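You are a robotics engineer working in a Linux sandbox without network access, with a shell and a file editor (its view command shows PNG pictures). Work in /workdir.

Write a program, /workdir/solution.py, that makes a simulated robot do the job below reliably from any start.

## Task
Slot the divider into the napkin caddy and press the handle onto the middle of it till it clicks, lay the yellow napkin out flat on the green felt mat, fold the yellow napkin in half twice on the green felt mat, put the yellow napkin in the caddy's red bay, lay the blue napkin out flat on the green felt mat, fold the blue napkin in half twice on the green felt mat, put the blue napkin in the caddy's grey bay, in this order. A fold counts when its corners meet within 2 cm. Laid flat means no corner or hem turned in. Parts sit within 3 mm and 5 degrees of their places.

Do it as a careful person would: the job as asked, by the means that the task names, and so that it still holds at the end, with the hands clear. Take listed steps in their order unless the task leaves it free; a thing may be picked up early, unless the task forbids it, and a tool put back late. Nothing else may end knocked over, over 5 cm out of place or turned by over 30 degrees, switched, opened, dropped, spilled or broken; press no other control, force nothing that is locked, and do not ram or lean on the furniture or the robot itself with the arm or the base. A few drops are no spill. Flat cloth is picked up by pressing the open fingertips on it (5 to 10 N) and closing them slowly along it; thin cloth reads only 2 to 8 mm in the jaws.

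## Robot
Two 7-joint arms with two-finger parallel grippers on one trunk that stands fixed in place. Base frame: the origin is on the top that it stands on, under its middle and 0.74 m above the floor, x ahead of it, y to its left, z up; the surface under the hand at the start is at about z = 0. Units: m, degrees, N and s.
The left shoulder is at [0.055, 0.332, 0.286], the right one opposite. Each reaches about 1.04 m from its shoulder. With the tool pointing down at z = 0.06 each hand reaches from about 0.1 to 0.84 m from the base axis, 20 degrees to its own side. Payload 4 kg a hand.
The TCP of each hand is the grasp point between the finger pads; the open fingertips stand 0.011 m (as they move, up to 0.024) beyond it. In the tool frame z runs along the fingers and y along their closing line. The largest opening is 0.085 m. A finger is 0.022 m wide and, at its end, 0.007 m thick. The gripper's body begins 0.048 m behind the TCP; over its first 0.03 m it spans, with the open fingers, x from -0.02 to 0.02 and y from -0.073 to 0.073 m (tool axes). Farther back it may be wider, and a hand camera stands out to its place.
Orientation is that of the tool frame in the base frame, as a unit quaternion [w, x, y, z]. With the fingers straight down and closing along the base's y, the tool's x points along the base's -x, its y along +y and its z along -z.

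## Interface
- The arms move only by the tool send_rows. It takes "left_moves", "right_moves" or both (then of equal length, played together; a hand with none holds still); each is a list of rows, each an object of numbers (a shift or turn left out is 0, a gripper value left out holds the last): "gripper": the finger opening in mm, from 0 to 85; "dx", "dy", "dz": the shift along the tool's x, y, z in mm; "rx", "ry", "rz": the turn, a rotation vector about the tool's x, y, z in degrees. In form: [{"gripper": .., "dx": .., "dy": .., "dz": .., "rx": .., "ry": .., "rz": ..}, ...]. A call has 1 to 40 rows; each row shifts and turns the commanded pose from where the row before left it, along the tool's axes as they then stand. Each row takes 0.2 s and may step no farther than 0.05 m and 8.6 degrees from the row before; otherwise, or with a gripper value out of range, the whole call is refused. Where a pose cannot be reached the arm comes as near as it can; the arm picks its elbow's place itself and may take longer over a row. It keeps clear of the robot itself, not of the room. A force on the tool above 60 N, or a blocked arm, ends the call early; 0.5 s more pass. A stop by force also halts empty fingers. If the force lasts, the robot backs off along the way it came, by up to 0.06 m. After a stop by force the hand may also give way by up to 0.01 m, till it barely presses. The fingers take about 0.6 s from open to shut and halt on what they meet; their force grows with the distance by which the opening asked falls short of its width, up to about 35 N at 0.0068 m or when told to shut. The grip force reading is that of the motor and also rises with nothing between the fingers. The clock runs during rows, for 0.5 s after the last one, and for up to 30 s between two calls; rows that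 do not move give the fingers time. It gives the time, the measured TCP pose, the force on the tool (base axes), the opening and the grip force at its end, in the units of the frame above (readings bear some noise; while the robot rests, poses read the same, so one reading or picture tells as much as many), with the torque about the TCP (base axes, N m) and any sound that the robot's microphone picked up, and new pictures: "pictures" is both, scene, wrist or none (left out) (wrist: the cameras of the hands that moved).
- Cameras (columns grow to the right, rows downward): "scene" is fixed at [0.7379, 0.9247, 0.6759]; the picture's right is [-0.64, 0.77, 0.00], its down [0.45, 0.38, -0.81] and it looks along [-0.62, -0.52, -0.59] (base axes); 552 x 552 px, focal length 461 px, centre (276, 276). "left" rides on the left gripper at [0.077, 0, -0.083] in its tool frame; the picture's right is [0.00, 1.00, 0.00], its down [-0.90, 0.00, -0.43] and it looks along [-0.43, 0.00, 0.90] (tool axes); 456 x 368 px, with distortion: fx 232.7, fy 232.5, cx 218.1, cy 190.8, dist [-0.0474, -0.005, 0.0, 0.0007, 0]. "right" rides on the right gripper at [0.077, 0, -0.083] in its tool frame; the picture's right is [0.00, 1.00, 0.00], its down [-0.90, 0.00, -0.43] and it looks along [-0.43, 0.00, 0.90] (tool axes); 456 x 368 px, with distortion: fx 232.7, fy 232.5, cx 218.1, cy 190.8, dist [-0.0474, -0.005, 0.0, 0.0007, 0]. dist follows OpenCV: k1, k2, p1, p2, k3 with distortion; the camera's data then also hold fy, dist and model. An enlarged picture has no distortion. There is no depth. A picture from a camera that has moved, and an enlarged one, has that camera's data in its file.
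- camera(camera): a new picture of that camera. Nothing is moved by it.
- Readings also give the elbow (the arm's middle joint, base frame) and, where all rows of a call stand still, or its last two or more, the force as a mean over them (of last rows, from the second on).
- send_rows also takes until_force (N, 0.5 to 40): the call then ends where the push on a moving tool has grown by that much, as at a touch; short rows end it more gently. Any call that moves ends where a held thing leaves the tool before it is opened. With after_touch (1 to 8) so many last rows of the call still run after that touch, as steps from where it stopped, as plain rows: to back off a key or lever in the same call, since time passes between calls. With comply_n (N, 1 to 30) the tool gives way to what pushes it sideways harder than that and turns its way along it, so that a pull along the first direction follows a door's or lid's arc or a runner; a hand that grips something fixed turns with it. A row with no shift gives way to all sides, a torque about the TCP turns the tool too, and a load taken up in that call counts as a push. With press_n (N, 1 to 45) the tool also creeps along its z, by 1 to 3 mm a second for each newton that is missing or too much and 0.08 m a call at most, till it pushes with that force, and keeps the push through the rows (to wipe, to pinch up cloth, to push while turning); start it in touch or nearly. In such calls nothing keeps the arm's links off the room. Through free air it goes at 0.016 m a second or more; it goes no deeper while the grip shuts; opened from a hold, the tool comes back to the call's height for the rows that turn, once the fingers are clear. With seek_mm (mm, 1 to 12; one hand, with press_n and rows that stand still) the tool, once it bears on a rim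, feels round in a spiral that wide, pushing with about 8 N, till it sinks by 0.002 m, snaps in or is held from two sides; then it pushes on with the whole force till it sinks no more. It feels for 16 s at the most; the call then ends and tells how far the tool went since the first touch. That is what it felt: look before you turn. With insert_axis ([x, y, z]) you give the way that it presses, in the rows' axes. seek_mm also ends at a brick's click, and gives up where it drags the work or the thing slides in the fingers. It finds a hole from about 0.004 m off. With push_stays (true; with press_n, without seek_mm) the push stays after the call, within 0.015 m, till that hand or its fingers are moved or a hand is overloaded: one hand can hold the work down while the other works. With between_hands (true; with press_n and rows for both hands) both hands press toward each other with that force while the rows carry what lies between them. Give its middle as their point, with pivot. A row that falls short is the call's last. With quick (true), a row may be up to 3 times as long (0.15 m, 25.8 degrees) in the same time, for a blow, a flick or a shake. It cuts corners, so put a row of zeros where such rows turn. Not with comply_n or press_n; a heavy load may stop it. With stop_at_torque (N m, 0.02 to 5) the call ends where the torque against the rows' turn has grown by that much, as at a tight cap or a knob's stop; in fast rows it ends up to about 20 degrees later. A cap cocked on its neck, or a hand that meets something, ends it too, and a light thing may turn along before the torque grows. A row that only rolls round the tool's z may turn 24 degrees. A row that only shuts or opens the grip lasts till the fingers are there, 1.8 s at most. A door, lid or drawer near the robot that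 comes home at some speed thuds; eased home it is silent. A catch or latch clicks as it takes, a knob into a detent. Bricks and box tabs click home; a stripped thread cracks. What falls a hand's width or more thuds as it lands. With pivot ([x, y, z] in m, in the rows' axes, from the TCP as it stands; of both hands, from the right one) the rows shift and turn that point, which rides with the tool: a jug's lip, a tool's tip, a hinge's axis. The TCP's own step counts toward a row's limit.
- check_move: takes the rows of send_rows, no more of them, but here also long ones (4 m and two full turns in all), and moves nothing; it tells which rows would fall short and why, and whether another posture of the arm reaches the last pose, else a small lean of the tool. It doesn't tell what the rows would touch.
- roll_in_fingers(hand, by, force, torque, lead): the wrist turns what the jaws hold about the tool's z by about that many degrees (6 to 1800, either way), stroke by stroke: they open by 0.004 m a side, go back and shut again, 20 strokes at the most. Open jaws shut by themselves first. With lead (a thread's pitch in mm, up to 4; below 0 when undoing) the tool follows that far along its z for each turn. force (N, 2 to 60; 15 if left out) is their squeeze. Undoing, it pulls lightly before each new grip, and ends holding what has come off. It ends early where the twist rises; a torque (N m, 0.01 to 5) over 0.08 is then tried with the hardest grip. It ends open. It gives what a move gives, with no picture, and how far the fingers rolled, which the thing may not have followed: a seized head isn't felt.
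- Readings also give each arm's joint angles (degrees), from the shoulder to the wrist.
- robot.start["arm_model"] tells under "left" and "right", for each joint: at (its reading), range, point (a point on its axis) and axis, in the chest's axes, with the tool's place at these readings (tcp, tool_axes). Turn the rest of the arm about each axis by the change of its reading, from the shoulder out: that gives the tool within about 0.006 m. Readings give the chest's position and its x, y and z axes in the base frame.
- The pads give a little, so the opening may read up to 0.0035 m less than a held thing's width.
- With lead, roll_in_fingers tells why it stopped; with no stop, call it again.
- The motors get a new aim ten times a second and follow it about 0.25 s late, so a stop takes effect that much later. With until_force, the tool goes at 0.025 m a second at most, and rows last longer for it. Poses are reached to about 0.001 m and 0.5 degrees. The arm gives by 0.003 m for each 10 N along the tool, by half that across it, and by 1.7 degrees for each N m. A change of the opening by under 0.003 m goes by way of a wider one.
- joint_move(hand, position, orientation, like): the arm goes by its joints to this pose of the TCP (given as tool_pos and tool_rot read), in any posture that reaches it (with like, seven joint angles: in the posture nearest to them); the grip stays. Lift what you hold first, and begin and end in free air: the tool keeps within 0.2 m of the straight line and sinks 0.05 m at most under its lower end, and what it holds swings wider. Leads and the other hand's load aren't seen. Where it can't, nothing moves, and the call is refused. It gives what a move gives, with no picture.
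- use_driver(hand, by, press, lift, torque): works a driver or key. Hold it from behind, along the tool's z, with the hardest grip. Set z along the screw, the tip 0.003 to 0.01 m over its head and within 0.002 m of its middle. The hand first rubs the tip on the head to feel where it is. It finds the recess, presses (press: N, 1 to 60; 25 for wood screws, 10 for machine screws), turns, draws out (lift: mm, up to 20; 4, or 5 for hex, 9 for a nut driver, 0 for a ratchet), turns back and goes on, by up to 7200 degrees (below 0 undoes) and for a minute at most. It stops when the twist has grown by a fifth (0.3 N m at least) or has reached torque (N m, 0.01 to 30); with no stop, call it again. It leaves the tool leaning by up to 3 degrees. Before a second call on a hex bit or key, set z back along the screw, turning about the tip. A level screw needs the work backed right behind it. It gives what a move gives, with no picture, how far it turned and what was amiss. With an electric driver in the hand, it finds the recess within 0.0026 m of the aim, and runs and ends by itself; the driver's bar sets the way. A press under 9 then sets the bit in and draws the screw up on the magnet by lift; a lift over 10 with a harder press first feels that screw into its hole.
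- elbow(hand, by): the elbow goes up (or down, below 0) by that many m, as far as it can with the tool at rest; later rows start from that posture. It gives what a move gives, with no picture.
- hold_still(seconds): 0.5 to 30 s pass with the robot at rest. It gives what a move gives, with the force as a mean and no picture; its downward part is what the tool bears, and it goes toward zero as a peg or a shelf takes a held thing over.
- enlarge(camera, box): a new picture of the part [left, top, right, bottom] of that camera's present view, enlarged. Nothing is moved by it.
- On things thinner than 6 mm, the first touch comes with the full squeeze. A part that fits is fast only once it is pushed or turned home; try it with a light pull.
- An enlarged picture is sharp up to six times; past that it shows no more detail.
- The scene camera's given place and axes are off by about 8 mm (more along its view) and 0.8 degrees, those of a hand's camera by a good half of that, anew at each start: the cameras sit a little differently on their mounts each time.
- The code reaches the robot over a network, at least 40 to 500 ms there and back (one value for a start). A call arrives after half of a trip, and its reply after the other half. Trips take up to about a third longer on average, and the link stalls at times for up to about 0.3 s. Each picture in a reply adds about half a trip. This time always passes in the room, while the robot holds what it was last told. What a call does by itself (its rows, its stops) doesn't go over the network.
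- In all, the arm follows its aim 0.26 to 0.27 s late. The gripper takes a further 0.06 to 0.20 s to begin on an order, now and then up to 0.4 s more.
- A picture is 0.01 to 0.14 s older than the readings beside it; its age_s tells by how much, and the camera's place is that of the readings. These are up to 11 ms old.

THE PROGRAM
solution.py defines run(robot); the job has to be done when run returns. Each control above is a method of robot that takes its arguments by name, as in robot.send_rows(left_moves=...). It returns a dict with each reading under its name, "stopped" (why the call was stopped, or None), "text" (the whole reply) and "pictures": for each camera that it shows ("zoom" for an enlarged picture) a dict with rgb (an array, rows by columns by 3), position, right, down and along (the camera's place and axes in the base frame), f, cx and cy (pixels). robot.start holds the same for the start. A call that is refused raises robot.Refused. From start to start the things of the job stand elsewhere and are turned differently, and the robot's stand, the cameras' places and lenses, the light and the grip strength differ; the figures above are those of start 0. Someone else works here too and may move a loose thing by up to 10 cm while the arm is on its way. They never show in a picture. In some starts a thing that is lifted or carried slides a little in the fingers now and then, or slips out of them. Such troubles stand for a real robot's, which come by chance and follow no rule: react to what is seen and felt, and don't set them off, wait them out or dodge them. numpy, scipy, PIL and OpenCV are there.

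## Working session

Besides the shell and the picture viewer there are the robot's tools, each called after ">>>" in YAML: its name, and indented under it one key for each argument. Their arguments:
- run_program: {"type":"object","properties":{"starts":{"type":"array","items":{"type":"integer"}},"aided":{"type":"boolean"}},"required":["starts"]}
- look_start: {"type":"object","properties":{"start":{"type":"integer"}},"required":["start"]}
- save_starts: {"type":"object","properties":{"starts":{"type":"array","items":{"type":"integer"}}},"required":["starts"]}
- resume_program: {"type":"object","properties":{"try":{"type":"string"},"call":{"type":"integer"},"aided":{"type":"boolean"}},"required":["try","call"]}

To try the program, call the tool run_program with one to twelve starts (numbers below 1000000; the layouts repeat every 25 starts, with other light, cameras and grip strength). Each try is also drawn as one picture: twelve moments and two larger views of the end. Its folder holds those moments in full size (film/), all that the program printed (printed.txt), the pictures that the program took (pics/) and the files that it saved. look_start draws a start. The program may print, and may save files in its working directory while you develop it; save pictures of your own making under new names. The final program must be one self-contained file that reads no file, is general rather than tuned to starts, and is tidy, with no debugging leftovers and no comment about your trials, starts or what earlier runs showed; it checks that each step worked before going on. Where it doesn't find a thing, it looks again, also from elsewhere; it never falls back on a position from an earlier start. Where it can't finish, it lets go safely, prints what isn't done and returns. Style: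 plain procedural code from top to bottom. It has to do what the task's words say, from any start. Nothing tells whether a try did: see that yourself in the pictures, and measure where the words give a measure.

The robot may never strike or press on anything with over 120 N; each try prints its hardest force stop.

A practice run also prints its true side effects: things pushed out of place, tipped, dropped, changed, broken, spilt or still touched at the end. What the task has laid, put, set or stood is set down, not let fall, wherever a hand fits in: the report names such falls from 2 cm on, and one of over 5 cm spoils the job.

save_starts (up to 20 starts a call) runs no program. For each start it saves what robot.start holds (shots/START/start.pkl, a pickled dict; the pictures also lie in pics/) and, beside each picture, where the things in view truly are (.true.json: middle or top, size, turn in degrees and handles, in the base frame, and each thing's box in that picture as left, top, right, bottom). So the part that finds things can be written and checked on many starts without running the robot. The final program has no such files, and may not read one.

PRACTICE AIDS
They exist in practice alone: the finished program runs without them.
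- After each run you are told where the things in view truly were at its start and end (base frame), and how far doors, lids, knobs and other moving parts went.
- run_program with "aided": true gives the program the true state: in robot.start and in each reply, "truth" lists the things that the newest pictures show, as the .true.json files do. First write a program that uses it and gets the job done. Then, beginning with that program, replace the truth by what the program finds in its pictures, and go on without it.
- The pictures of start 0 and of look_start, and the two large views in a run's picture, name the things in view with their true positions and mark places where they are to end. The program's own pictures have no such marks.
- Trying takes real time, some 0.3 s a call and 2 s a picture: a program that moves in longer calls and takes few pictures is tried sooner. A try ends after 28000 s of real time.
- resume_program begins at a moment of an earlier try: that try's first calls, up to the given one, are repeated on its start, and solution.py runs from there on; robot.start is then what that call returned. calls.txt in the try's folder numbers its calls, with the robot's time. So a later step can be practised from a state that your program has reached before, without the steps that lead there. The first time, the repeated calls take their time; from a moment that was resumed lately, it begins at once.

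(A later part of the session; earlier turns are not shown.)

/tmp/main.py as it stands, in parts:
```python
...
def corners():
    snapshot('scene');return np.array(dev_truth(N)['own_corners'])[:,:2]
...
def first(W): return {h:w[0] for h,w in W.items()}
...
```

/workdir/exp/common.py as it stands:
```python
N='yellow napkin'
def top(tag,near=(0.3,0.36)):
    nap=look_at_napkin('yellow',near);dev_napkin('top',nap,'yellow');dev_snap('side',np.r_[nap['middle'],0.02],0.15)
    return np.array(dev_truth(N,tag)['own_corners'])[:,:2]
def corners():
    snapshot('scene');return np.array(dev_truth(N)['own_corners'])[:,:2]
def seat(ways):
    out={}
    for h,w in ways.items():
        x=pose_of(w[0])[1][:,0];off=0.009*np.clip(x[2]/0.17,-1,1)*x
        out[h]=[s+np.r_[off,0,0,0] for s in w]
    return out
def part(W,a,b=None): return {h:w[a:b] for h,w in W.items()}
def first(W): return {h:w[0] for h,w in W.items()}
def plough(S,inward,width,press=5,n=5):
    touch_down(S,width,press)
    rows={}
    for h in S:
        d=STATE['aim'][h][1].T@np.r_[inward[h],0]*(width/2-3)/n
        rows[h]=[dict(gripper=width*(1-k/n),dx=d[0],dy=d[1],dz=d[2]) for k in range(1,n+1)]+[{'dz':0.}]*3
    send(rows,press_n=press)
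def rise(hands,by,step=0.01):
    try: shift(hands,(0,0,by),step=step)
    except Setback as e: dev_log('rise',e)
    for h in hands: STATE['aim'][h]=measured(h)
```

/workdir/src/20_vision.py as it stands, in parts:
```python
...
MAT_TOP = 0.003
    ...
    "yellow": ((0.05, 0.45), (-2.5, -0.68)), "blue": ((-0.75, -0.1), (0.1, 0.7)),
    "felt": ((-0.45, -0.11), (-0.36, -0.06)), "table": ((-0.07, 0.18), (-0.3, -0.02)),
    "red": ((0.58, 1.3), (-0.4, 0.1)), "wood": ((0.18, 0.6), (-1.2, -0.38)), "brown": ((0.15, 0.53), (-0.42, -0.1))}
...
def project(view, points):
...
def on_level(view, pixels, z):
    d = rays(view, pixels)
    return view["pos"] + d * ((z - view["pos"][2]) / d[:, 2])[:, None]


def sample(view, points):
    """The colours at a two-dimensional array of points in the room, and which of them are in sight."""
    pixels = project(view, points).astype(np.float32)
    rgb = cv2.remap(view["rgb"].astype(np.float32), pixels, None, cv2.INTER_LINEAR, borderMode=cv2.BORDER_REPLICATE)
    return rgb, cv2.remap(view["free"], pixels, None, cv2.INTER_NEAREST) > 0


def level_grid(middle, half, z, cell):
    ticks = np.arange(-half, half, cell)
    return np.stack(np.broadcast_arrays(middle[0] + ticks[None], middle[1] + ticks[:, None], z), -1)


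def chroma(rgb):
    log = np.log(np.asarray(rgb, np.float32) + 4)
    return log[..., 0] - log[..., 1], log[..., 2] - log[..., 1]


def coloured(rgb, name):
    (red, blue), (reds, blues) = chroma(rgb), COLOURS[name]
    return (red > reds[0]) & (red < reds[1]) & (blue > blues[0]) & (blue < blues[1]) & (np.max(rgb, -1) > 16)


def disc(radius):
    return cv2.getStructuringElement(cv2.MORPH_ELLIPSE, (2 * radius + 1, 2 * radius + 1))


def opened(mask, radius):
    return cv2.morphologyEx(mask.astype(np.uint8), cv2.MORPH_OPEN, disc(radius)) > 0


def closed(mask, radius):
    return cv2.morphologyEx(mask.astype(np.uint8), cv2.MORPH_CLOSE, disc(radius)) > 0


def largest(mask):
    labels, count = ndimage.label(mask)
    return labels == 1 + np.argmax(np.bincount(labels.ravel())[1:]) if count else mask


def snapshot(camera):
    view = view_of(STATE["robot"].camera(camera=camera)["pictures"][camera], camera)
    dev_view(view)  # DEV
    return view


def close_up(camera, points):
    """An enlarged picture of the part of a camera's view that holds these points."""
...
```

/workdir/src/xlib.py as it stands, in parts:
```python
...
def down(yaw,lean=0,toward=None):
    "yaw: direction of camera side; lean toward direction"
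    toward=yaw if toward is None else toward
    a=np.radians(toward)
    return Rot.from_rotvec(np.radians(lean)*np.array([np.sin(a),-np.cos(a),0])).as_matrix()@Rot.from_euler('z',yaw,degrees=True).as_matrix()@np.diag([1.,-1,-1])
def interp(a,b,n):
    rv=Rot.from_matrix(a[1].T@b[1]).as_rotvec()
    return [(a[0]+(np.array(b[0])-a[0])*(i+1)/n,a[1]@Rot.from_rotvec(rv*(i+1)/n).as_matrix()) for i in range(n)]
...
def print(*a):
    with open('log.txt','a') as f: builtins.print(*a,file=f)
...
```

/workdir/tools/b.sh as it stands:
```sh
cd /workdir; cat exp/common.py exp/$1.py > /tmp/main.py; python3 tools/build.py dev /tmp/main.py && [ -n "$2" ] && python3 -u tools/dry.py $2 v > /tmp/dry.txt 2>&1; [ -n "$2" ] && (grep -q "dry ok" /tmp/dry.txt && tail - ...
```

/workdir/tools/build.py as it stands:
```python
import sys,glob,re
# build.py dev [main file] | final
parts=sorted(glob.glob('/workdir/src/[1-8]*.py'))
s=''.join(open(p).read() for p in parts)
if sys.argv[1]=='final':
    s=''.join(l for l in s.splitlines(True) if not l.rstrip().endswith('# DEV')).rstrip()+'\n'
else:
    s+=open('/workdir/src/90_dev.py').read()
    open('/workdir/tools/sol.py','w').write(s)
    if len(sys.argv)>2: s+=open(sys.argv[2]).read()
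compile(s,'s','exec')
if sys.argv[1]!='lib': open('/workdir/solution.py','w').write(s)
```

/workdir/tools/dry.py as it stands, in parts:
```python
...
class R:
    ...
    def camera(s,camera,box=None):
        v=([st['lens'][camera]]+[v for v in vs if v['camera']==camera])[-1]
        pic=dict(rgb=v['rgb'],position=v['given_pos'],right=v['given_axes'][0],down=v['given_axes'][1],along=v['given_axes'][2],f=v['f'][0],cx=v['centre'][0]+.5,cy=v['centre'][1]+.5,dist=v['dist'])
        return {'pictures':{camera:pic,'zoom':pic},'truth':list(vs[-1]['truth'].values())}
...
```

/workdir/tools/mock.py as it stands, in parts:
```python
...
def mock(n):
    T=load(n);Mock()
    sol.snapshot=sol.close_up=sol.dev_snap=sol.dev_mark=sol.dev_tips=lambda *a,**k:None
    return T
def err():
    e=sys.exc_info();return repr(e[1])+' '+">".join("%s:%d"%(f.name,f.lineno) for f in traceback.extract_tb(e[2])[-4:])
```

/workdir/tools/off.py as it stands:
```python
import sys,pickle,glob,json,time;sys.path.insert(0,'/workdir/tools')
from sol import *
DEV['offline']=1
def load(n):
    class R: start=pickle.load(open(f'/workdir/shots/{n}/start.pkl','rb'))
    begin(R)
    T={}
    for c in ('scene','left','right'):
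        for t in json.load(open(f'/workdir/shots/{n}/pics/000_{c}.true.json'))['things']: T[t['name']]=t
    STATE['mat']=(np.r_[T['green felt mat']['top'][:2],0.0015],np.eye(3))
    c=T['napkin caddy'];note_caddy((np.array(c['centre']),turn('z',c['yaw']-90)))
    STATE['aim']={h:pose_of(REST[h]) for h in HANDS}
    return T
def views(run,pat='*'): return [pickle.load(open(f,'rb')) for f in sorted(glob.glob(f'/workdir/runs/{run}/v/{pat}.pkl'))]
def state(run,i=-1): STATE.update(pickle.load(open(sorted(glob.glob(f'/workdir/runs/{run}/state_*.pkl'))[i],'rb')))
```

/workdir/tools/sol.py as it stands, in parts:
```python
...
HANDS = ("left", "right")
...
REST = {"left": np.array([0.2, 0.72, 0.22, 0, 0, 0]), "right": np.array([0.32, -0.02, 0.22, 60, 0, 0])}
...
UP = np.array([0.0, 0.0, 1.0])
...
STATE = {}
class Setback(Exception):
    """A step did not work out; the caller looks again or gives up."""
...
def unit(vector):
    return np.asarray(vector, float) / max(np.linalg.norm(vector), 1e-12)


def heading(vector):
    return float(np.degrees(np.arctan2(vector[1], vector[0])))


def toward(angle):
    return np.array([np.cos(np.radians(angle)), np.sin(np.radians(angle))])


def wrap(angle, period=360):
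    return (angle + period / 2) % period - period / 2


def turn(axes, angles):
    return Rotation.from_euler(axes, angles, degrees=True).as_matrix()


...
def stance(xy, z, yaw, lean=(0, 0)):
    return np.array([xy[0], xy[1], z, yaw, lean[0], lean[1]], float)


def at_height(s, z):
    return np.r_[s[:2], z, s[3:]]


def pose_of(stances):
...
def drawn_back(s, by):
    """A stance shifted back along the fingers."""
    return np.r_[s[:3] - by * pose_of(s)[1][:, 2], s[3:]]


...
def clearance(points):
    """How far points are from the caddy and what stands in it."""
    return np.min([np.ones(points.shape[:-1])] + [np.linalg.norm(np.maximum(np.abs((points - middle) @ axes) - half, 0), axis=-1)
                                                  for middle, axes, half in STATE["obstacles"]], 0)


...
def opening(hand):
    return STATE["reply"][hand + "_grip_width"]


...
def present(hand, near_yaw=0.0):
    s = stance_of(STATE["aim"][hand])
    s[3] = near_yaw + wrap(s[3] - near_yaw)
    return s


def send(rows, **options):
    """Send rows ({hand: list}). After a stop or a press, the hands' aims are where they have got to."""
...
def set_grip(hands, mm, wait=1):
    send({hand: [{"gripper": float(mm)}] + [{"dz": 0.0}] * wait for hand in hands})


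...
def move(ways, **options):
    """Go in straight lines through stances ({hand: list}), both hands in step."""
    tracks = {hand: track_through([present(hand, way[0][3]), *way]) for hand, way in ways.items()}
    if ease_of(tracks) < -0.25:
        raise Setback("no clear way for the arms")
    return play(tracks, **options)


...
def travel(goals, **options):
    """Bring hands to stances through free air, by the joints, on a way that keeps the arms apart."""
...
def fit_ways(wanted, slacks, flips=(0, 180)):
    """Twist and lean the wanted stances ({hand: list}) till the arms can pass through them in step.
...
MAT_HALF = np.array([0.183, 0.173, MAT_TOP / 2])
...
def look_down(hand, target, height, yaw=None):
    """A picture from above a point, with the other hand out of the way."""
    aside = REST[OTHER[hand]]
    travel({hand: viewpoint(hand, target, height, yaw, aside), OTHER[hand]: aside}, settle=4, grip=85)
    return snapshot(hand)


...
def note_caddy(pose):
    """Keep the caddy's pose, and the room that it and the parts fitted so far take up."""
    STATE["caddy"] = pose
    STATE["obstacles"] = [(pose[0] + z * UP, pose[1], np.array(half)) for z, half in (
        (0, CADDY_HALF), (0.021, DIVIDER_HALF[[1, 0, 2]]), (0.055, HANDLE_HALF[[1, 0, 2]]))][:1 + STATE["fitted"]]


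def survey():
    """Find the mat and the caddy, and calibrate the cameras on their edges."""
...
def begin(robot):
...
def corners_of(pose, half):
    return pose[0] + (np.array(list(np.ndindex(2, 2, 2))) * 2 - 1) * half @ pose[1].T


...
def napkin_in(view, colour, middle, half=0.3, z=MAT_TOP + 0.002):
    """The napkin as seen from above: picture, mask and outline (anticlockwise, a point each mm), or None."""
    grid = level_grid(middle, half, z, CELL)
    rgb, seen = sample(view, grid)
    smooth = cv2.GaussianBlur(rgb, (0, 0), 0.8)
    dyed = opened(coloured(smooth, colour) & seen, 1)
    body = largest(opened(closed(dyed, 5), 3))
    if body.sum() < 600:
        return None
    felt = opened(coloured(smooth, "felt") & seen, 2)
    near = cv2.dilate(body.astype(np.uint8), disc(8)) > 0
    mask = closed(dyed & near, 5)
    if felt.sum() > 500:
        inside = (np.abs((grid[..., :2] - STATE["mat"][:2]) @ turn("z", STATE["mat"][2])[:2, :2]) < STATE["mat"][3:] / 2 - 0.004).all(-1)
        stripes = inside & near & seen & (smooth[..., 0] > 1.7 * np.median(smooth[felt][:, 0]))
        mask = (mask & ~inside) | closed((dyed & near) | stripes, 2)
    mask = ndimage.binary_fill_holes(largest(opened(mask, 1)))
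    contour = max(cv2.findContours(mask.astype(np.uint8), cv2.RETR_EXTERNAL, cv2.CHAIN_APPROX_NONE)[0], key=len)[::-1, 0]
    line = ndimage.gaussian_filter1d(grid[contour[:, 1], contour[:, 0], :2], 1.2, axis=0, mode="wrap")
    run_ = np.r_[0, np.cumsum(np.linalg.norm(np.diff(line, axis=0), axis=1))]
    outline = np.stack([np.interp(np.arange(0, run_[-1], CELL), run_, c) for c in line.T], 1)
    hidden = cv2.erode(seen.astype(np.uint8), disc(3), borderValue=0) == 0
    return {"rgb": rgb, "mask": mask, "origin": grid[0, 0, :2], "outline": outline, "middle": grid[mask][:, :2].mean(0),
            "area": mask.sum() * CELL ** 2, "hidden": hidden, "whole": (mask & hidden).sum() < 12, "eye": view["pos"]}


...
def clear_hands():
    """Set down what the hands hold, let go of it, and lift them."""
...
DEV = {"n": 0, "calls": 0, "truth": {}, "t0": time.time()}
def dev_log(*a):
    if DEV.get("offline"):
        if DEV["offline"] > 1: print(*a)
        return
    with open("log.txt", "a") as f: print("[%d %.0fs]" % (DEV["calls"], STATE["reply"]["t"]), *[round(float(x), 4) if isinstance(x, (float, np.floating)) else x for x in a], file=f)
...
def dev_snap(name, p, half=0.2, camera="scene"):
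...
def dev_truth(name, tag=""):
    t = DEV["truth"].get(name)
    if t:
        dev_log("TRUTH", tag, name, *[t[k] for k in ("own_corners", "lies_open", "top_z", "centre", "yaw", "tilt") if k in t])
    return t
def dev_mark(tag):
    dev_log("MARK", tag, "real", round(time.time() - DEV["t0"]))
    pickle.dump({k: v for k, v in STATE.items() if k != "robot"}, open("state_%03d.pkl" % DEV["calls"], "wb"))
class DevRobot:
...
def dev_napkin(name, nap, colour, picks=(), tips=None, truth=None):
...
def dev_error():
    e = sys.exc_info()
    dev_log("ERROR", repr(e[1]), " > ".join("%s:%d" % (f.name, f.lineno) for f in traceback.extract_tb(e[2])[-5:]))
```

View /workdir/view/a.png

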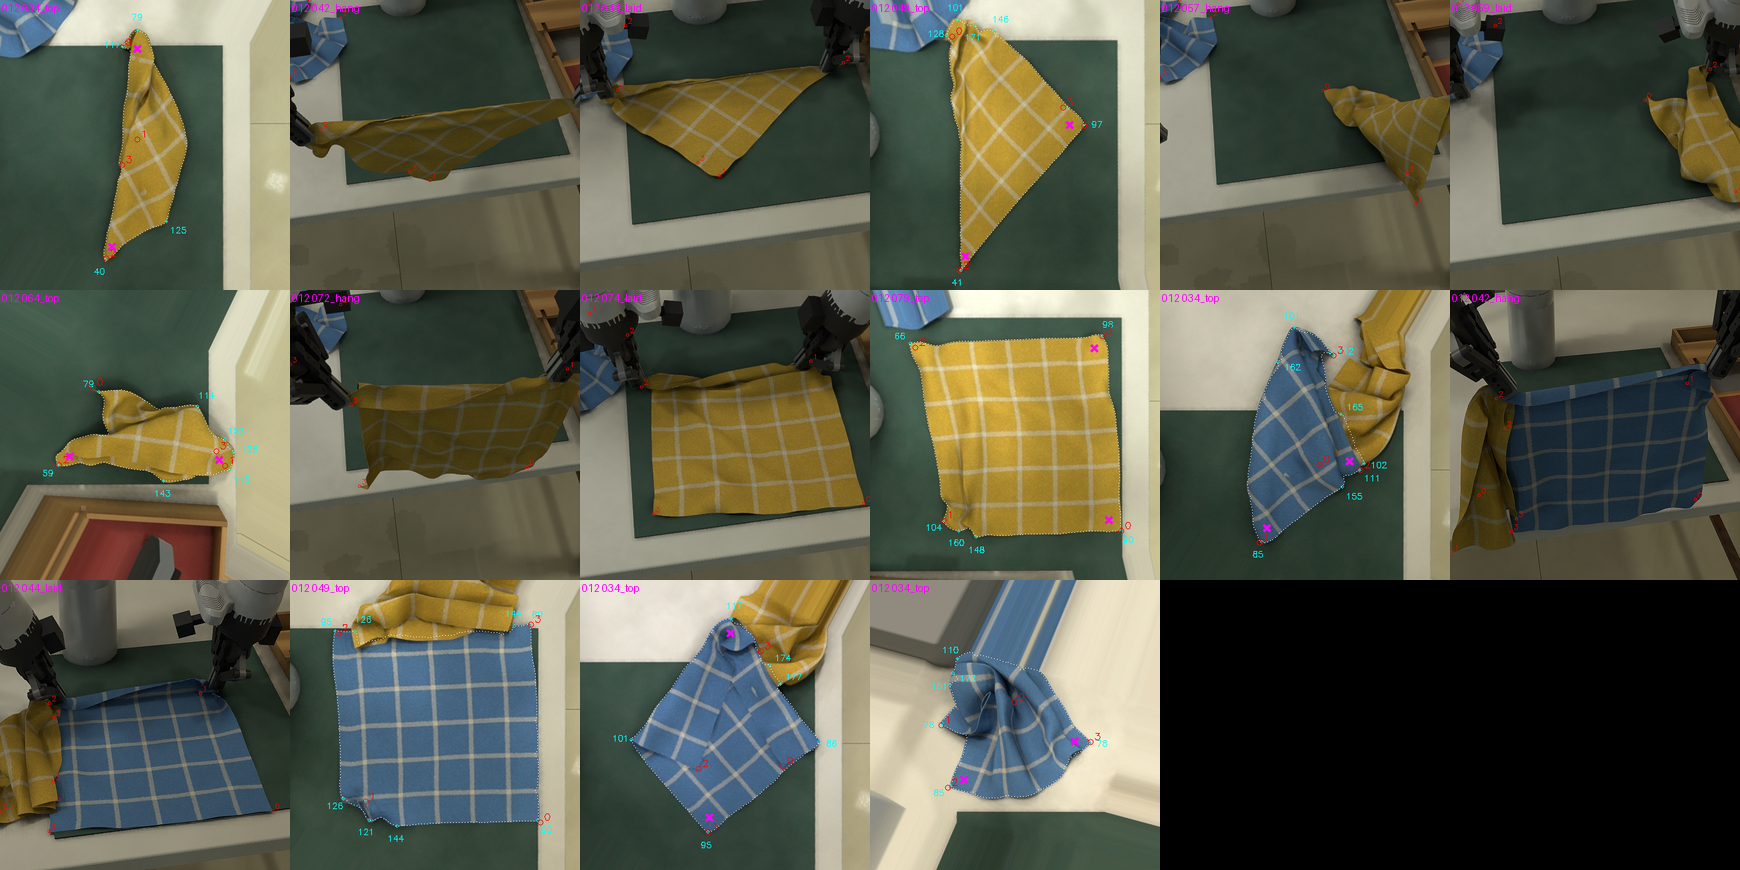

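```bash
cd /workdir && cp src/50_cloth.py exp/old_cloth.py && cat > src/50_cloth.py <<'E'
# ---------------------------------------------------------------- seeing a napkin

CELL = 0.001
SIDE = 0.27
NAPKINS = ("yellow", "blue")


def beyond_mat(points):
    """How far points lie beyond the mat's edge; below 0 they are on it."""
    middle, axes = STATE["mat"]
    return (np.abs((np.asarray(points)[..., :2] - middle[:2]) @ axes[:2, :2]) - MAT_HALF[:2]).max(-1)


def hull_mask(view, points, grid):
    """Which cells of a level grid lie behind the convex body round these points, as seen by a camera."""
    mask = np.zeros(view["free"].shape, np.uint8)
    cv2.fillConvexPoly(mask, cv2.convexHull(project(view, points).round().astype(np.int32)), 1)
    return sample(dict(view, free=mask), grid)[1]


def napkin_in(view, colour, middle, half=0.3, z=MAT_TOP + 0.002):
    """The napkin as seen from above: picture, mask and outline (anticlockwise, a point each mm), or None."""
    grid = level_grid(middle, half, z, CELL)
    rgb, seen = sample(view, grid)
    seen &= ~hull_mask(view, np.concatenate([corners_of(box[:2], box[2] + 0.003) for box in STATE["obstacles"]]), grid)
    smooth = cv2.GaussianBlur(rgb, (0, 0), 0.8)
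    dyed = opened(coloured(smooth, colour) & seen, 1)
    body = largest(opened(closed(dyed, 5), 3))
    if body.sum() < 2500:
        return None
    near = cv2.dilate(body.astype(np.uint8), disc(8)) > 0
    mask = closed(dyed & near, 5)
    felt = opened(coloured(smooth, "felt") & seen, 2)
    if felt.sum() > 500:
        on_mat = beyond_mat(grid) < -0.004
        light = on_mat & near & seen & (smooth[..., 0] > 1.7 * np.median(smooth[felt][:, 0])) & closed(mask, 12)
        mask = (mask & ~on_mat) | closed((dyed & near) | light, 2)
    mask = ndimage.binary_fill_holes(largest(opened(mask, 1)))
    contour = max(cv2.findContours(mask.astype(np.uint8), cv2.RETR_EXTERNAL, cv2.CHAIN_APPROX_NONE)[0], key=len)[::-1, 0]
    line = ndimage.gaussian_filter1d(grid[contour[:, 1], contour[:, 0], :2], 1.2, axis=0, mode="wrap")
    length = np.r_[0, np.cumsum(np.linalg.norm(np.diff(line, axis=0), axis=1))]
    outline = np.stack([np.interp(np.arange(0, length[-1], CELL), length, c) for c in line.T], 1)
    tint = np.subtract(*chroma(smooth))
    hidden = cv2.erode(seen.astype(np.uint8), disc(3), borderValue=0) == 0
    others = opened(coloured(smooth, NAPKINS[colour == "yellow"]) | coloured(smooth, "teal"), 3) & seen
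    return {"rgb": rgb, "mask": mask, "origin": grid[0, 0, :2], "outline": outline, "middle": grid[mask][:, :2].mean(0),
            "area": mask.sum() * CELL ** 2, "hidden": hidden, "whole": (mask & hidden).sum() < 12, "eye": view["pos"],
            "paleness": 1 - tint / np.median(tint[mask]), "others": grid[others][::20, :2]}


def cell_of(napkin, xy):
    return np.clip(np.round((np.asarray(xy) - napkin["origin"]) / CELL).astype(int), 0, len(napkin["mask"]) - 1)


def value_at(napkin, name, xy):
    cell = cell_of(napkin, xy)
    return napkin[name][cell[..., 1], cell[..., 0]]


def tips_of(napkin):
    """The outline's convex points, each with its chance of being one of the napkin's own corners.

    The stripes keep farther from a corner than from any other point of the hem.
    """
    line = napkin["outline"]

    def bend(span):
        ahead, behind = np.roll(line, -span, 0) - line, line - np.roll(line, span, 0)
        return wrap(np.degrees(np.arctan2(ahead[:, 1], ahead[:, 0]) - np.arctan2(behind[:, 1], behind[:, 0])))

    inner = cv2.erode(napkin["mask"].astype(np.uint8), disc(4)) > 0
    stripes = napkin["origin"] + CELL * np.argwhere(inner & (napkin["paleness"] > 0.3))[:, ::-1]
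    sharp = bend(6) + bend(16)
    tips = []
    for i in np.flatnonzero((sharp == ndimage.maximum_filter1d(sharp, 21, mode="wrap")) & (sharp > 55)):
        sides = [unit(line[(i + 24 * way) % len(line)] - line[(i + 4 * way) % len(line)]) for way in (1, -1)]
        angle = np.degrees(np.arccos(np.clip(sides[0] @ sides[1], -1, 1)))
        plain = np.linalg.norm(stripes - line[i], axis=1).min(initial=0.04)
        chance = np.interp(plain, (0.018, 0.027), (0.15, 1)) * np.interp(sharp[i], (70, 140), (0.15, 1))
        if not value_at(napkin, "hidden", line[i]):
            tips.append({"at": line[i], "inward": unit(sides[0] + sides[1]), "sharp": sharp[i], "angle": angle, "plain": plain, "score": chance})
    return tips


def look_at_napkin(colour, near=None):
    """Look down on the napkin with the hand that is better placed; search for it if it is not near the given point."""
    middle = STATE["mat"][0][:2]
    for lookout in middle + np.array([[0, -0.2], [0, -0.2], [0.05, 0], [0.05, -0.4], [-0.15, -0.3], [0.05, 0.1]]):
        if near is None:
            travel(REST, grip=85)
            napkin = napkin_in(snapshot("scene"), colour, middle - (0.1, 0.15), 0.38)
            near = lookout if napkin is None else napkin["middle"]
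        hand = "left" if near[1] > 0.27 else "right"
        napkin = napkin_in(look_down(hand, near, 0.46 if hand == "left" else 0.36), colour, near)
        if napkin is not None and (napkin["whole"] or np.linalg.norm(napkin["middle"] - near) < 0.03):
            low, high = napkin["outline"].min(0) - 0.02, napkin["outline"].max(0) + 0.02
            box = [[x, y, 0] for x in (low[0], high[0]) for y in (low[1], high[1])]
            return napkin_in(close_up(hand, box), colour, napkin["middle"]) or napkin
        near = None if napkin is None else napkin["middle"]
    raise Setback(f"the {colour} napkin is not in sight")


E
cat > src/60_spread.py <<'E'
# ---------------------------------------------------------------- laying a napkin out flat

PINCH_MM = 48


def stages(ways, first, last=None):
    return {hand: way[first:last] for hand, way in ways.items()}


def on_pad_edge(s):
    """Shift a stance so that the fingertips' lower edge, not their middle, is at its place."""
    across = pose_of(s)[1][:, 0]
    return s + np.r_[0.009 * np.clip(across[2] / 0.17, -1, 1) * across, 0, 0, 0]


def reach_for(stances, width):
    """Bring the hands close over their stances; a hand without one keeps out of the way."""
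    travel({hand: drawn_back(stances[hand], 0.075) if hand in stances else REST[hand] for hand in HANDS}, grip=width, settle=0)


def touch_down(stances, press):
    """Set the fingertips on the cloth and press."""
    move({hand: [drawn_back(on_pad_edge(s), 0.025), drawn_back(on_pad_edge(s), 0.003)] for hand, s in stances.items()}, step=0.02, settle=1)
    for _ in range(5):
        send({hand: [{"dz": 0.0}] * 3 for hand in stances}, press_n=press)
        if all(STATE["reply"][hand + "_contact_force"][2] > 0.6 * press for hand in stances):
            return
    raise Setback("the fingertips felt no table")


def check_hold(hands):
    for hand in hands:
        if opening(hand) < 0.0006:
            raise Setback(f"the {hand} hand has no cloth")


def pinch(stances, width=PINCH_MM, press=6):
    """Press the open fingertips on the cloth and shut them along it."""
    reach_for(stances, width)
    touch_down(stances, press)
    rows = [{"gripper": float(mm)} for mm in np.linspace(width, 0, round(width / 12) + 1)[1:]] + [{"dz": 0.0}]
    send(dict.fromkeys(stances, rows), press_n=press)
    check_hold(stances)


def let_go(hands, sweep=(0, 0)):
    """Open a little, draw the fingers on past the cloth, and lift them."""
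    set_grip(hands, 28)
    move({hand: [present(hand) + np.r_[sweep, 0, 0, 0, 0], drawn_back(present(hand), 0.07) + np.r_[sweep, 0, 0, 0, 0]] for hand in hands},
         step=0.018, settle=0)


def corner_grasp(tip):
    """The stance that pinches a tip of the outline across its middle line."""
    return stance(tip["at"] + 0.024 * tip["inward"], MAT_TOP, heading(tip["inward"]))


def plan_pair(tips, body):
    """The ways on which two hands ({hand: tip}) pinch, lift and spread their tips, and the side on which the cloth then hangs."""
    grasps = {hand: corner_grasp(tip) for hand, tip in tips.items()}
    line, middle = (grasps["left"] - grasps["right"])[:2], (grasps["left"] + grasps["right"])[:2] / 2
    swing, half = wrap(90 - heading(line)), np.linalg.norm(line) / 2
    side = np.sign((body - middle) @ toward(heading(line) - 90))
    if DEV.get("along") and all(t["score"] > 0.8 and 75 < t["angle"] < 105 for t in tips.values()) and half > 0.1:  # DEV
        for hand, sign in (("left", 1), ("right", -1)):  # DEV
            a = heading(tips[hand]["inward"]) - sign * side * 45  # DEV
            grasps[hand] = stance(tips[hand]["at"] + 0.027 * toward(a) + 0.012 * toward(a + sign * side * 90), MAT_TOP, a + 90)  # DEV
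        line, middle = (grasps["left"] - grasps["right"])[:2], (grasps["left"] + grasps["right"])[:2] / 2; half = np.linalg.norm(line) / 2  # DEV
    if abs(swing) > 110:
        return np.inf, None, side
    hold, wanted = np.array([0.32, STATE["mat"][0][1] - 0.04]), {}
    for hand, sign in (("left", 1), ("right", -1)):
        twist = np.clip(wrap(-sign * (90 - 45 * side) - heading(tips[hand]["inward"]) - swing), -60, 60)
        wanted[hand] = [grasps[hand]] + [
            stance(middle + k * (hold - middle) + sign * radius * toward(heading(line) + k * swing), z, grasps[hand][3] + k * (swing + twist))
            for k, z, radius in ((0, 0.09, half), (0.5, 0.22, half), (1, 0.28, half), (1, 0.28, 0.185))]
    cost, ways = fit_ways(wanted, [(12, 18, 0), (15, 20, 10), (25, 20, 20), (25, 20, 20), (25, 20, 20)])
    return cost + abs(swing) / 60, ways, side


def lay_down(side):
    """Lower the cloth that hangs from both hands while drawing it along, so that it trails out flat. Gives its middle."""
    mat, half = STATE["mat"][0], (present("left")[1] - present("right")[1]) / 2 - 0.003
    if half > 0.14:
        depth, way, y, end = 0.2, 1, mat[1] - 0.05, mat[0] + 0.16
    elif side > 0:
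        depth, way, y, end = SIDE - 0.017, -1, mat[1] - 0.02, max(0.128, mat[0] - 0.09)
    else:
        depth, way, y, end = SIDE - 0.017, 1, mat[1] - 0.02, 0.41
    top, wanted = max(0.15, end - way * (depth + 0.03)), {}
    for hand, sign in (("left", 1), ("right", -1)):
        now = present(hand)
        wanted[hand] = [now] + [stance((x, y + sign * half), z, now[3]) for x, z in (
            (top, depth + 0.02), (top + way * 0.05, depth - 0.02), ((top + end) / 2, depth / 2), (end - way * 0.03, 0.025), (end, 0.012))]
    cost, ways = fit_ways(wanted, [(0, 0, 0)] + [(20, 25, 22)] * 4 + [(15, 22, 18)], flips=(0,))
    dev_log("lay", half, side, cost, ways and [w[-1] for w in ways.values()])  # DEV
    if ways is None:
        raise Setback("no clear way to lay the napkin down")
    move(stages(ways, 1, 2), step=0.025, settle=3)
    dev_snap("hang", [top, y, 0.14], 0.2)  # DEV
    check_hold(HANDS)
    move(stages(ways, 2), step=0.025)
    dev_snap("laid", [end - way * 0.1, y, 0.03], 0.2); dev_mark("laid")  # DEV
    let_go(HANDS, (0.02 if way > 0 else 0, 0))
    return np.array([end - way * depth * 0.45, y])


def spread_by_pair(ways, side):
    """Lift the napkin by two tips, draw them apart till the cloth between them is taut, and lay it down."""
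    pinch({hand: way[0] for hand, way in ways.items()})
    move(stages(ways, 1, 4), step=0.03)
    check_hold(HANDS)
    move(stages(ways, 4), step=0.004, until_force=2.2)
    check_hold(HANDS)
    return lay_down(side)


def plan_trail(hand, tip):
    """The way on which one hand lifts the napkin clear by a tip and trails it out, which leaves a corner at its far end."""
    grasp, mat, sign = corner_grasp(tip), STATE["mat"][0], 1 if hand == "left" else -1
    end = np.array([mat[0] / 2 + 0.21, mat[1] - 0.06 + sign * 0.18])
    twist = np.clip(wrap(-90 * sign - grasp[3]), -70, 70)
    wanted = [grasp, at_height(grasp, 0.12)] + [stance(end - (0, sign * back), z, grasp[3] + twist)
                                                for back, z in ((0.12, 0.36), (0.35, 0.37), (0.18, 0.18), (0.025, 0.025), (0, 0.012))]
    return fit_ways({hand: wanted}, [(20, 20, 0), (25, 20, 20)] + [(40, 30, 30)] * 3 + [(40, 20, 20)] * 2)


def trail(hand, way):
    pinch({hand: way[0]})
    move({hand: way[1:4]}, step=0.035, settle=3)
    check_hold([hand])
    move({hand: way[4:]}, step=0.03)
    let_go([hand])
    return (way[3][:2] + way[-1][:2]) / 2


def open_up(napkin):
    """Take the napkin by its likeliest corners, best by two neighbours, and lay it down anew. Gives its middle."""
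    tips = sorted(tips_of(napkin), key=lambda tip: -tip["score"])
    tips = [tip for tip in tips if clearance(corner_grasp(tip)[:3]) > 0.035
            and np.linalg.norm(napkin["others"] - corner_grasp(tip)[:2], axis=1).min(initial=1) > 0.035]
    choices = [(0.25 * tip["score"], [tip]) for tip in tips]
    for i, a in enumerate(tips):
        for b in tips[:i]:
            apart = np.linalg.norm(a["at"] - b["at"])
            if apart > 0.11:
                choices.append((a["score"] * b["score"] * np.interp(apart, (0.1, 0.25, 0.283, 0.3), (0.7, 1, 1, 0.4)), [a, b]))
    for worth, chosen in sorted(choices, key=lambda choice: -choice[0]):
        if len(chosen) == 2:
            cost, ways, side = min((plan_pair(dict(zip(HANDS, pair)), napkin["middle"]) for pair in (chosen, chosen[::-1])), key=lambda p: p[0])
        else:
            cost, ways = min((plan_trail(hand, chosen[0]) for hand in HANDS), key=lambda plan: plan[0])
        dev_log("choice", worth, [t["at"] for t in chosen], cost)  # DEV
        if cost < 45:
            dev_napkin("pick", napkin, DEV["colour"], [w[0] for w in ways.values()])  # DEV
            return spread_by_pair(ways, side) if len(chosen) == 2 else trail(*ways.popitem())
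    raise Setback("no tip of the napkin is within reach")


def square_round_napkin(napkin):
    """The corners of the square that the napkin would fill if it lay flat."""
    line = napkin["outline"][::4]

    def misses(x):
        beyond = np.abs((line - x[:2]) @ turn("z", 500 * x[2])[:2, :2]).max(1) - SIDE / 2
        return np.r_[beyond, np.repeat(np.maximum(beyond, 0), 3)]

    middle, _, angle = cv2.minAreaRect((line * 1000).astype(np.float32))
    x = least_squares(misses, np.r_[np.array(middle) / 1000, angle / 500], loss="soft_l1", f_scale=0.002).x
    return x[:2] + SIDE / np.sqrt(2) * toward(500 * x[2] + np.arange(45, 360, 90)).T


def shortfalls(napkin, square):
    """For the square's corners and points along its sides: how far the cloth falls short, where it ends, and the way out."""
    found = []
    for a, b in zip(square, np.roll(square, -1, 0)):
        for k in (0, 0.25, 0.5, 0.75):
            ideal = a + k * (b - a)
            nearest = napkin["outline"][np.linalg.norm(napkin["outline"] - ideal, axis=1).argmin()]
            outward = toward(heading(b - a) - 90) if k else unit(a - square.mean(0))
            found.append((0.0 if value_at(napkin, "mask", ideal) else np.linalg.norm(nearest - ideal), nearest, outward))
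    return found


def stroke(start, end, press=3):
    """Stroke the cloth with shut fingertips."""
    wanted = [stance(point, MAT_TOP, heading(end - start)) for point in (start, end)]
    cost, ways = min((fit_ways({hand: wanted}, [(45, 20, 15)] * 2) for hand in HANDS), key=lambda plan: plan[0])
    if ways is None:
        raise Setback("that part of the napkin is out of reach")
    hand, (first, last) = ways.popitem()
    reach_for({hand: first}, 0)
    touch_down({hand: first}, press)
    move({hand: [present(hand, first[3]) + last - first]}, step=0.006, press_n=press, settle=0)
    move({hand: [drawn_back(present(hand), 0.06)]}, step=0.02, settle=0)


def lay_flat(colour):
    """Open the napkin up and smooth it till it fills a square on the mat. Gives that square's corners."""
    near, strokes = None, 0
    DEV["colour"] = colour  # DEV
    for _ in range(DEV.get("rounds", 20)):
        napkin = look_at_napkin(colour, near)
        square = square_round_napkin(napkin)
        gap, hem, outward = max(shortfalls(napkin, square), key=lambda entry: entry[0])
        dev_truth(colour + " napkin"); dev_log("area", napkin["area"], "gap", gap, "off", beyond_mat(square).max()); dev_mark("look")  # DEV
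        near = napkin["middle"]
        if gap < 0.01:
            dev_napkin("flat", napkin, colour, square)  # DEV
            return square
        if gap < 0.045 and napkin["area"] > 0.87 * SIDE ** 2 and strokes < 3:
            strokes += 1
            dev_napkin("iron", napkin, colour, [*square, hem - 0.014 * outward]); dev_snap("side", near, 0.17)  # DEV
            stroke(hem - 0.014 * outward, hem + (gap - 0.004) * outward)
        else:
            near, strokes = open_up(napkin), 0
    raise Setback(f"the {colour} napkin does not come to lie flat")


E
sed -i 's/"felt": ((-0.45, -0.11), (-0.36, -0.06)), "table": ((-0.07, 0.18), (-0.3, -0.02)),/"felt": ((-0.45, -0.11), (-0.36, -0.06)), "table": ((-0.07, 0.18), (-0.3, -0.02)), "teal": ((-2, -0.55), (-0.25, 0.08)),/' src/20_vision.py
python3 tools/build.py lib; cat > tools/tipstat.py <<'E'
import sys;sys.path.insert(0,'/workdir/tools')
from off import *
R=[]
for r in sorted(glob.glob('/workdir/runs/034*')):
    r=r.split('/')[-1];state(r)
    for v,c in zip(views(r)[-2:],NAPKINS):
        t=v['truth'][c+' napkin'];n=napkin_in(v,c,t['centre'])
        C=on_level(v,project(v,t['own_corners']),0.005)[:,:2]
        for p in tips_of(n): R.append((np.linalg.norm(C-p['at'],axis=1).min(),p['plain'],p['sharp'],p['angle'],p['score']))
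R=np.array(R);R=R[np.argsort(-R[:,4])]
for r in R[(R[:,4]>0.2)|(R[:,0]<0.008)]: print('%2d %2d %3d %3d %.2f'%(r[0]*1e3,r[1]*1e3,*r[2:]),end=' | ')
print(len(R))
E
python3 tools/tipstat.py; grep -h "TRUTH" runs/012_start21/log.txt | tail -n 1;  grep -h "TRUTH" runs/021_start7/log.txt | head -n 2
```

```text
 2 27 140  85 1.00 |  2 30 158  81 1.00 |  3 30 148  89 1.00 |  2 30 143  90 1.00 | 12 27 182  71 1.00 |  3 29 155  85 1.00 | 45 28 143  86 1.00 |  4 29 158  89 1.00 |  3 30 153  82 1.00 |  1 27 162  74 1.00 | 46 26 147  98 0.97 |  2 27 135  86 0.95 | 26 28 134  89 0.94 |  3 26 155  76 0.93 | 30 28 134  91 0.93 |  3 26 143  87 0.93 |  4 26 137  94 0.92 |  2 28 132  87 0.91 |  3 26 151  73 0.91 |  2 27 129  92 0.87 |  3 25 143 123 0.86 |  3 26 129  98 0.83 | 34 30 125  88 0.82 | 27 29 123  93 0.80 |  1 29 121  92 0.78 | 27 27 120 102 0.76 | 28 31 119  89 0.75 |  6 26 119  98 0.74 |  4 26 120 100 0.73 | 37 30 117  90 0.73 |  2 28 116  94 0.71 | 16 23 165  96 0.70 | 41 23 265  70 0.68 | 37 29 113  93 0.68 | 28 23 152  83 0.68 | 36 28 112  91 0.66 | 12 24 128  91 0.63 | 47 22 140 149 0.59 |  3 21 185  64 0.51 |  3 22 128  81 0.47 | 62 29  92 108 0.43 |  2 20 138 107 0.42 | 91 24 103 101 0.42 | 26 25  96 130 0.39 | 29 24  97 120 0.38 | 32 21 105 111 0.30 | 45 29  80 151 0.28 | 47 21 105 103 0.26 |  3 20 111  94 0.24 | 53 21  94  87 0.20 |  6 13 157 111 0.15 |  4 17 178  68 0.15 |  4 13 137 115 0.15 |  3 25  72 134 0.14 |  5 16 133 130 0.14 |  4  7 120 129 0.12 |  4 14 119 152 0.11 |  4 15 118 139 0.11 |  4 14 117 142 0.11 |  6  7 108 131 0.09 |  3  9 108 159 0.09 |  7 12 107 142 0.09 |  7  6  61 140 0.02 | 186
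[49 128s] TRUTH  blue napkin [[0.437, 0.517, 0.004], [0.196, 0.488, 0.033], [0.158, 0.256, 0.016], [0.424, 0.244, 0.004]] 0.98 0.033 [0.295, 0.384, 0.004]
[80 261s] TRUTH  yellow napkin [[0.433, 0.494, 0.004], [0.188, 0.479, 0.01], [0.149, 0.241, 0.021], [0.407, 0.225, 0.004]] 0.9 0.021 [0.294, 0.364, 0.006]
[86 274s] TRUTH  yellow napkin [[0.43, 0.498, 0.004], [0.161, 0.502, 0.012], [0.15, 0.238, 0.023], [0.407, 0.225, 0.004]] 0.96 0.023 [0.288, 0.369, 0.005]
```

```bash
cd /workdir && sed -i 's/^SIDE = 0.27$/SIDE = 0.271/' src/50_cloth.py && python3 tools/build.py lib; cat > tools/mock_spread.py <<'E'
import sys;sys.path.insert(0,'/workdir/tools')
from mock import *
sol.dev_napkin=lambda *a:0;DEV['colour']='x'
real_tips=tips_of
mv=sol.move
SPAN=[0.24]
def move2(ways,**k):
    if k.get('until_force')==2.2:
        sp=present('left')[1]-present('right')[1];f=max(0.01,(SPAN[0]-sp)/(0.37-sp))
        ways={h:[present(h,w[0][3])*(1-f)+f*w[0]] for h,w in ways.items()}
    return mv(ways,**k)
sol.move=move2
sol.dev_log=lambda *a: print(a[0],*(['%.2f'%a[1],len(a[2]),'%.1f'%a[3]] if a[0]=='choice' else ['%.1f'%a[3],a[4] and [w[3:].round() for w in a[4]]]),end='; ')
def go(n,name,nap):
    mock(n);STATE['fitted']=2;note_caddy(STATE['caddy']);print(n,name,end=': ');t=time.time()
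    try: open_up(nap);print('ok',round(STATE['reply']['t']),round(time.time()-t,1))
    except Exception: print(err())
for r in sorted(glob.glob('/workdir/runs/034*'))[::3]:
    r=r.split('/')[-1]
    for v,c in zip(views(r)[-2:],NAPKINS):
        state(r);go(int(r[-3:])%25,c,napkin_in(v,c,v['truth'][c+' napkin']['centre']))
for n in (1,3,10):
    mock(n);mx,my=STATE['mat'][0][:2]
    sq=lambda x,y:[(x-.135,y-.135),(x+.135,y-.135),(x+.135,y+.135),(x-.135,y+.135)]
    x=mx/2+0.21
    for name,P,use,span in (('rope',[(x,my-0.25),(x,my+0.12),(x+0.01,my)],(0,1),0.33),('tri',[(mx+.16,my-.24),(mx+.16,my+.14),(mx-.03,my-.05)],(0,1,2),0.24),
          ('far',sq(mx+.04,my-.02),(1,2),0.24),('near',sq(mx+.05,my-.02),(0,3),0.24),('one',sq(mx+.05,my-.02),(2,),0),('one',sq(mx+.05,my-.02),(0,),0)):
      for DEV['along'] in ((0,1) if len(use)==2 and len(P)==4 else (0,)):
        P=np.array(P);m=P.mean(0);SPAN[0]=span
        sol.tips_of=lambda nap:[dict(at=P[i],inward=unit(m-P[i]),score=1,angle=90) for i in use]
        go(n,name,dict(middle=m,others=np.zeros((0,2))))
E
python3 tools/mock_spread.py
```

```text
1 yellow: choice 0.17 1 3.9; ok 22 0.2
1 blue: choice 0.25 1 12.3; Setback('no clear way for the arms') trail:1244>pinch:1154>reach_for:1133>travel:299
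5 yellow: choice 0.18 1 4.9; ok 22 0.2
5 blue: choice 0.86 2 inf; choice 0.25 1 17.8; Setback('no clear way for the arms') trail:1244>pinch:1154>reach_for:1133>travel:299
12 yellow: choice 0.22 2 19.6; lay 10.4 [array([135.,  -2., -15.]), array([ 45., -36.,  -2.])]; ok 27 0.7
12 blue: choice 0.25 1 inf; choice 0.23 1 20.2; ok 22 0.4
23 yellow: choice 0.55 2 6.5; lay 7.7 [array([45.,  0.,  0.]), array([-45.,  -6.,   6.])]; ok 26 0.7
23 blue: choice 0.57 2 17.7; lay 10.2 [array([135.,  -2., -15.]), array([ 45., -36.,  -2.])]; ok 29 1.0
1 rope: choice 0.40 2 2.0; lay 3.5 [array([135.,   0.,   0.]), array([45.,  0.,  0.])]; ok 23 0.7
1 tri: choice 1.00 2 5.8; lay 4.2 [array([-45., -17., -17.]), array([45., -8.,  8.])]; ok 24 0.5
1 far: choice 1.00 2 1.3; lay 11.1 [array([45.,  0.,  0.]), array([135.,   0.,   0.])]; ok 23 0.8
1 far: choice 1.00 2 1.3; lay 7.6 [array([0., 0., 0.]), array([-180.,    0.,    0.])]; ok 25 0.6
1 near: choice 1.00 2 11.4; lay 4.2 [array([-45., -17., -17.]), array([45., -8.,  8.])]; ok 23 0.4
1 near: choice 1.00 2 5.2; lay 4.2 [array([  0., -18., -12.]), array([ 0., -9.,  0.])]; ok 23 0.5
1 one: choice 0.25 1 3.9; ok 21 0.2
1 one: choice 0.25 1 8.2; ok 21 0.2
3 rope: choice 0.40 2 0.5; lay 1.9 [array([-45.,   0.,   0.]), array([45.,  0.,  0.])]; ok 23 0.5
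3 tri: choice 1.00 2 5.2; lay 4.9 [array([-45.,  -8.,  -8.]), array([ 45., -21.,  -4.])]; ok 24 0.4
3 far: choice 1.00 2 2.4; lay 7.6 [array([45.,  0.,  0.]), array([-45.,  -6.,   6.])]; ok 24 0.7
3 far: choice 1.00 2 2.5; lay 7.6 [array([0., 0., 0.]), array([0., 9., 0.])]; ok 24 0.6
3 near: choice 1.00 2 4.9; lay 4.9 [array([135.,  -8.,  -8.]), array([ 45., -21.,  -4.])]; ok 25 0.5
3 near: choice 1.00 2 4.9; lay 4.5 [array([  0.,  -0., -12.]), array([  0., -18.,   0.])]; ok 23 0.5
3 one: choice 0.25 1 3.8; ok 20 0.2
3 one: choice 0.25 1 8.9; ok 22 0.2
10 rope: choice 0.40 2 0.6; lay 3.7 [array([135.,   0.,   0.]), array([45.,  0.,  0.])]; ok 23 0.6
10 tri: choice 1.00 2 8.5; lay 10.3 [array([-45.,  -2., -15.]), array([ 45., -36.,  -2.])]; ok 23 0.4
10 far: choice 1.00 2 1.8; lay 11.6 [array([45.,  0.,  0.]), array([135.,  -6.,   6.])]; ok 23 0.6
10 far: choice 1.00 2 2.2; lay 7.6 [array([0., 0., 0.]), array([0., 9., 0.])]; ok 23 0.6
10 near: choice 1.00 2 20.4; Setback('no clear way for the arms') spread_by_pair:1225>pinch:1154>reach_for:1133>travel:299
10 near: choice 1.00 2 14.5; lay 7.1 [array([  0.,  -9., -12.]), array([  0., -18.,  12.])]; ok 24 0.5
10 one: choice 0.25 1 3.7; ok 20 0.2
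10 one: choice 0.25 1 14.4; ok 22 0.2
```

```bash
cd /workdir && python3 - <<'E'
p='src/60_spread.py';s=open(p).read()
a=s.index('def reach_for');b=s.index('def check_hold')
s=s[:a]+'''def touch_down(ways, width, press):
    """Come down from the second stance of each way to the first, and press there; a hand without a way keeps aside."""
    travel({hand: ways[hand][1] if hand in ways else REST[hand] for hand in HANDS}, grip=width, settle=0)
    move({hand: [on_pad_edge(way[0]) + np.r_[up * UP, 0, 0, 0] for up in (0.03, 0.003)] for hand, way in ways.items()}, step=0.02, settle=1)
    for _ in range(5):
        send({hand: [{"dz": 0.0}] * 3 for hand in ways}, press_n=press)
        if all(STATE["reply"][hand + "_contact_force"][2] > 0.6 * press for hand in ways):
            return
    raise Setback("the fingertips felt no table")


'''+s[b:]
s=s.replace('''def pinch(stances, width''','''def pinch(ways, width''').replace('''    reach_for(stances, width)
    touch_down(stances, press)
''','''    touch_down(ways, width, press)
''').replace("dict.fromkeys(stances, rows)","dict.fromkeys(ways, rows)").replace("    check_hold(stances)\n","    check_hold(ways)\n")
a=s.index('def let_go');b=s.index('def corner_grasp')
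s=s[:a]+'''def let_go(ways):
    """Open a little and leave the cloth by these ways."""
    set_grip(ways, 28)
    move(ways, step=0.018, settle=0)


'''+s[b:]
s=s.replace('''(end - way * 0.03, 0.025), (end, 0.012))]''','''(end - way * 0.03, 0.025), (end, 0.012),
            (end + max(0, way) * 0.02, 0.014), (end + 0.015, 0.08))]''').replace("+ [(15, 22, 18)], flips","+ [(15, 22, 18)] * 3, flips")
s=s.replace("move(stages(ways, 2), step=0.025)","move(stages(ways, 2, -2), step=0.025)").replace("let_go(HANDS, (0.02 if way > 0 else 0, 0))","let_go(stages(ways, -2))")
s=s.replace("[w[-1] for w in ways.values()])  # DEV","[w[-3] for w in ways.values()])  # DEV")
s=s.replace("pinch({hand: way[0] for hand, way in ways.items()})","pinch(ways)")
s=s.replace("(0.025, 0.025), (0, 0.012))]","(0.025, 0.025), (0, 0.012), (0, 0.08))]").replace("[(40, 20, 20)] * 2)","[(40, 20, 20)] * 3)")
a=s.index('def trail(');b=s.index('def open_up')
s=s[:a]+'''def trail(ways):
    pinch(ways)
    move(stages(ways, 1, 4), step=0.035, settle=3)
    check_hold(ways)
    move(stages(ways, 4, -1), step=0.03)
    let_go(stages(ways, -1))
    return np.mean([way[4][:2] for way in ways.values()], 0)


'''+s[b:]
s=s.replace("trail(*ways.popitem())","trail(ways)")
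a=s.index('    wanted = [stance(point, MAT_TOP, heading(end');b=s.index('def lay_flat')
s=s[:a]+'''    wanted = [stance(point, z, heading(end - start)) for point, z in ((start, MAT_TOP), (start, 0.07), (end, MAT_TOP), (end, 0.07))]
    cost, ways = min((fit_ways({hand: wanted}, [(45, 20, 15)] * 4) for hand in HANDS), key=lambda plan: plan[0])
    if ways is None:
        raise Setback("that part of the napkin is out of reach")
    touch_down(ways, 0, press)
    move({hand: [present(hand, way[0][3]) + way[2] - way[0]] for hand, way in ways.items()}, step=0.006, press_n=press, settle=0)
    move(stages(ways, 3), step=0.02, settle=0)


'''+s[b:]
open(p,'w').write(s)
E
python3 tools/build.py lib;python3 tools/mock_spread.py | grep -v "; ok"; cat > exp/u1.py <<'E'
def run(robot):
    robot=DevRobot(robot);begin(robot)
    DEV['along']=int(robot.start['pictures']['scene']['rgb'].sum())%2;DEV['rounds']=7
    try:
        survey();dev_mark('survey');dev_log('along',DEV['along'])
        STATE['fitted']=2;note_caddy(STATE['caddy'])
        while STATE['reply']['t']<330:
            DEV['rounds']=int((370-STATE['reply']['t'])/40)
            try: lay_flat('yellow');dev_mark('flat');break
            except Setback: dev_error();clear_hands()
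    except Exception: dev_error()
E
: > /tmp/empty.py; cp exp/common.py exp/old_common.py; : > exp/common.py; bash tools/b.sh u1
```

```text
1 blue: choice 0.25 1 12.3; Setback('no clear way for the arms') trail:1239>pinch:1150>touch_down:1133>travel:299
```

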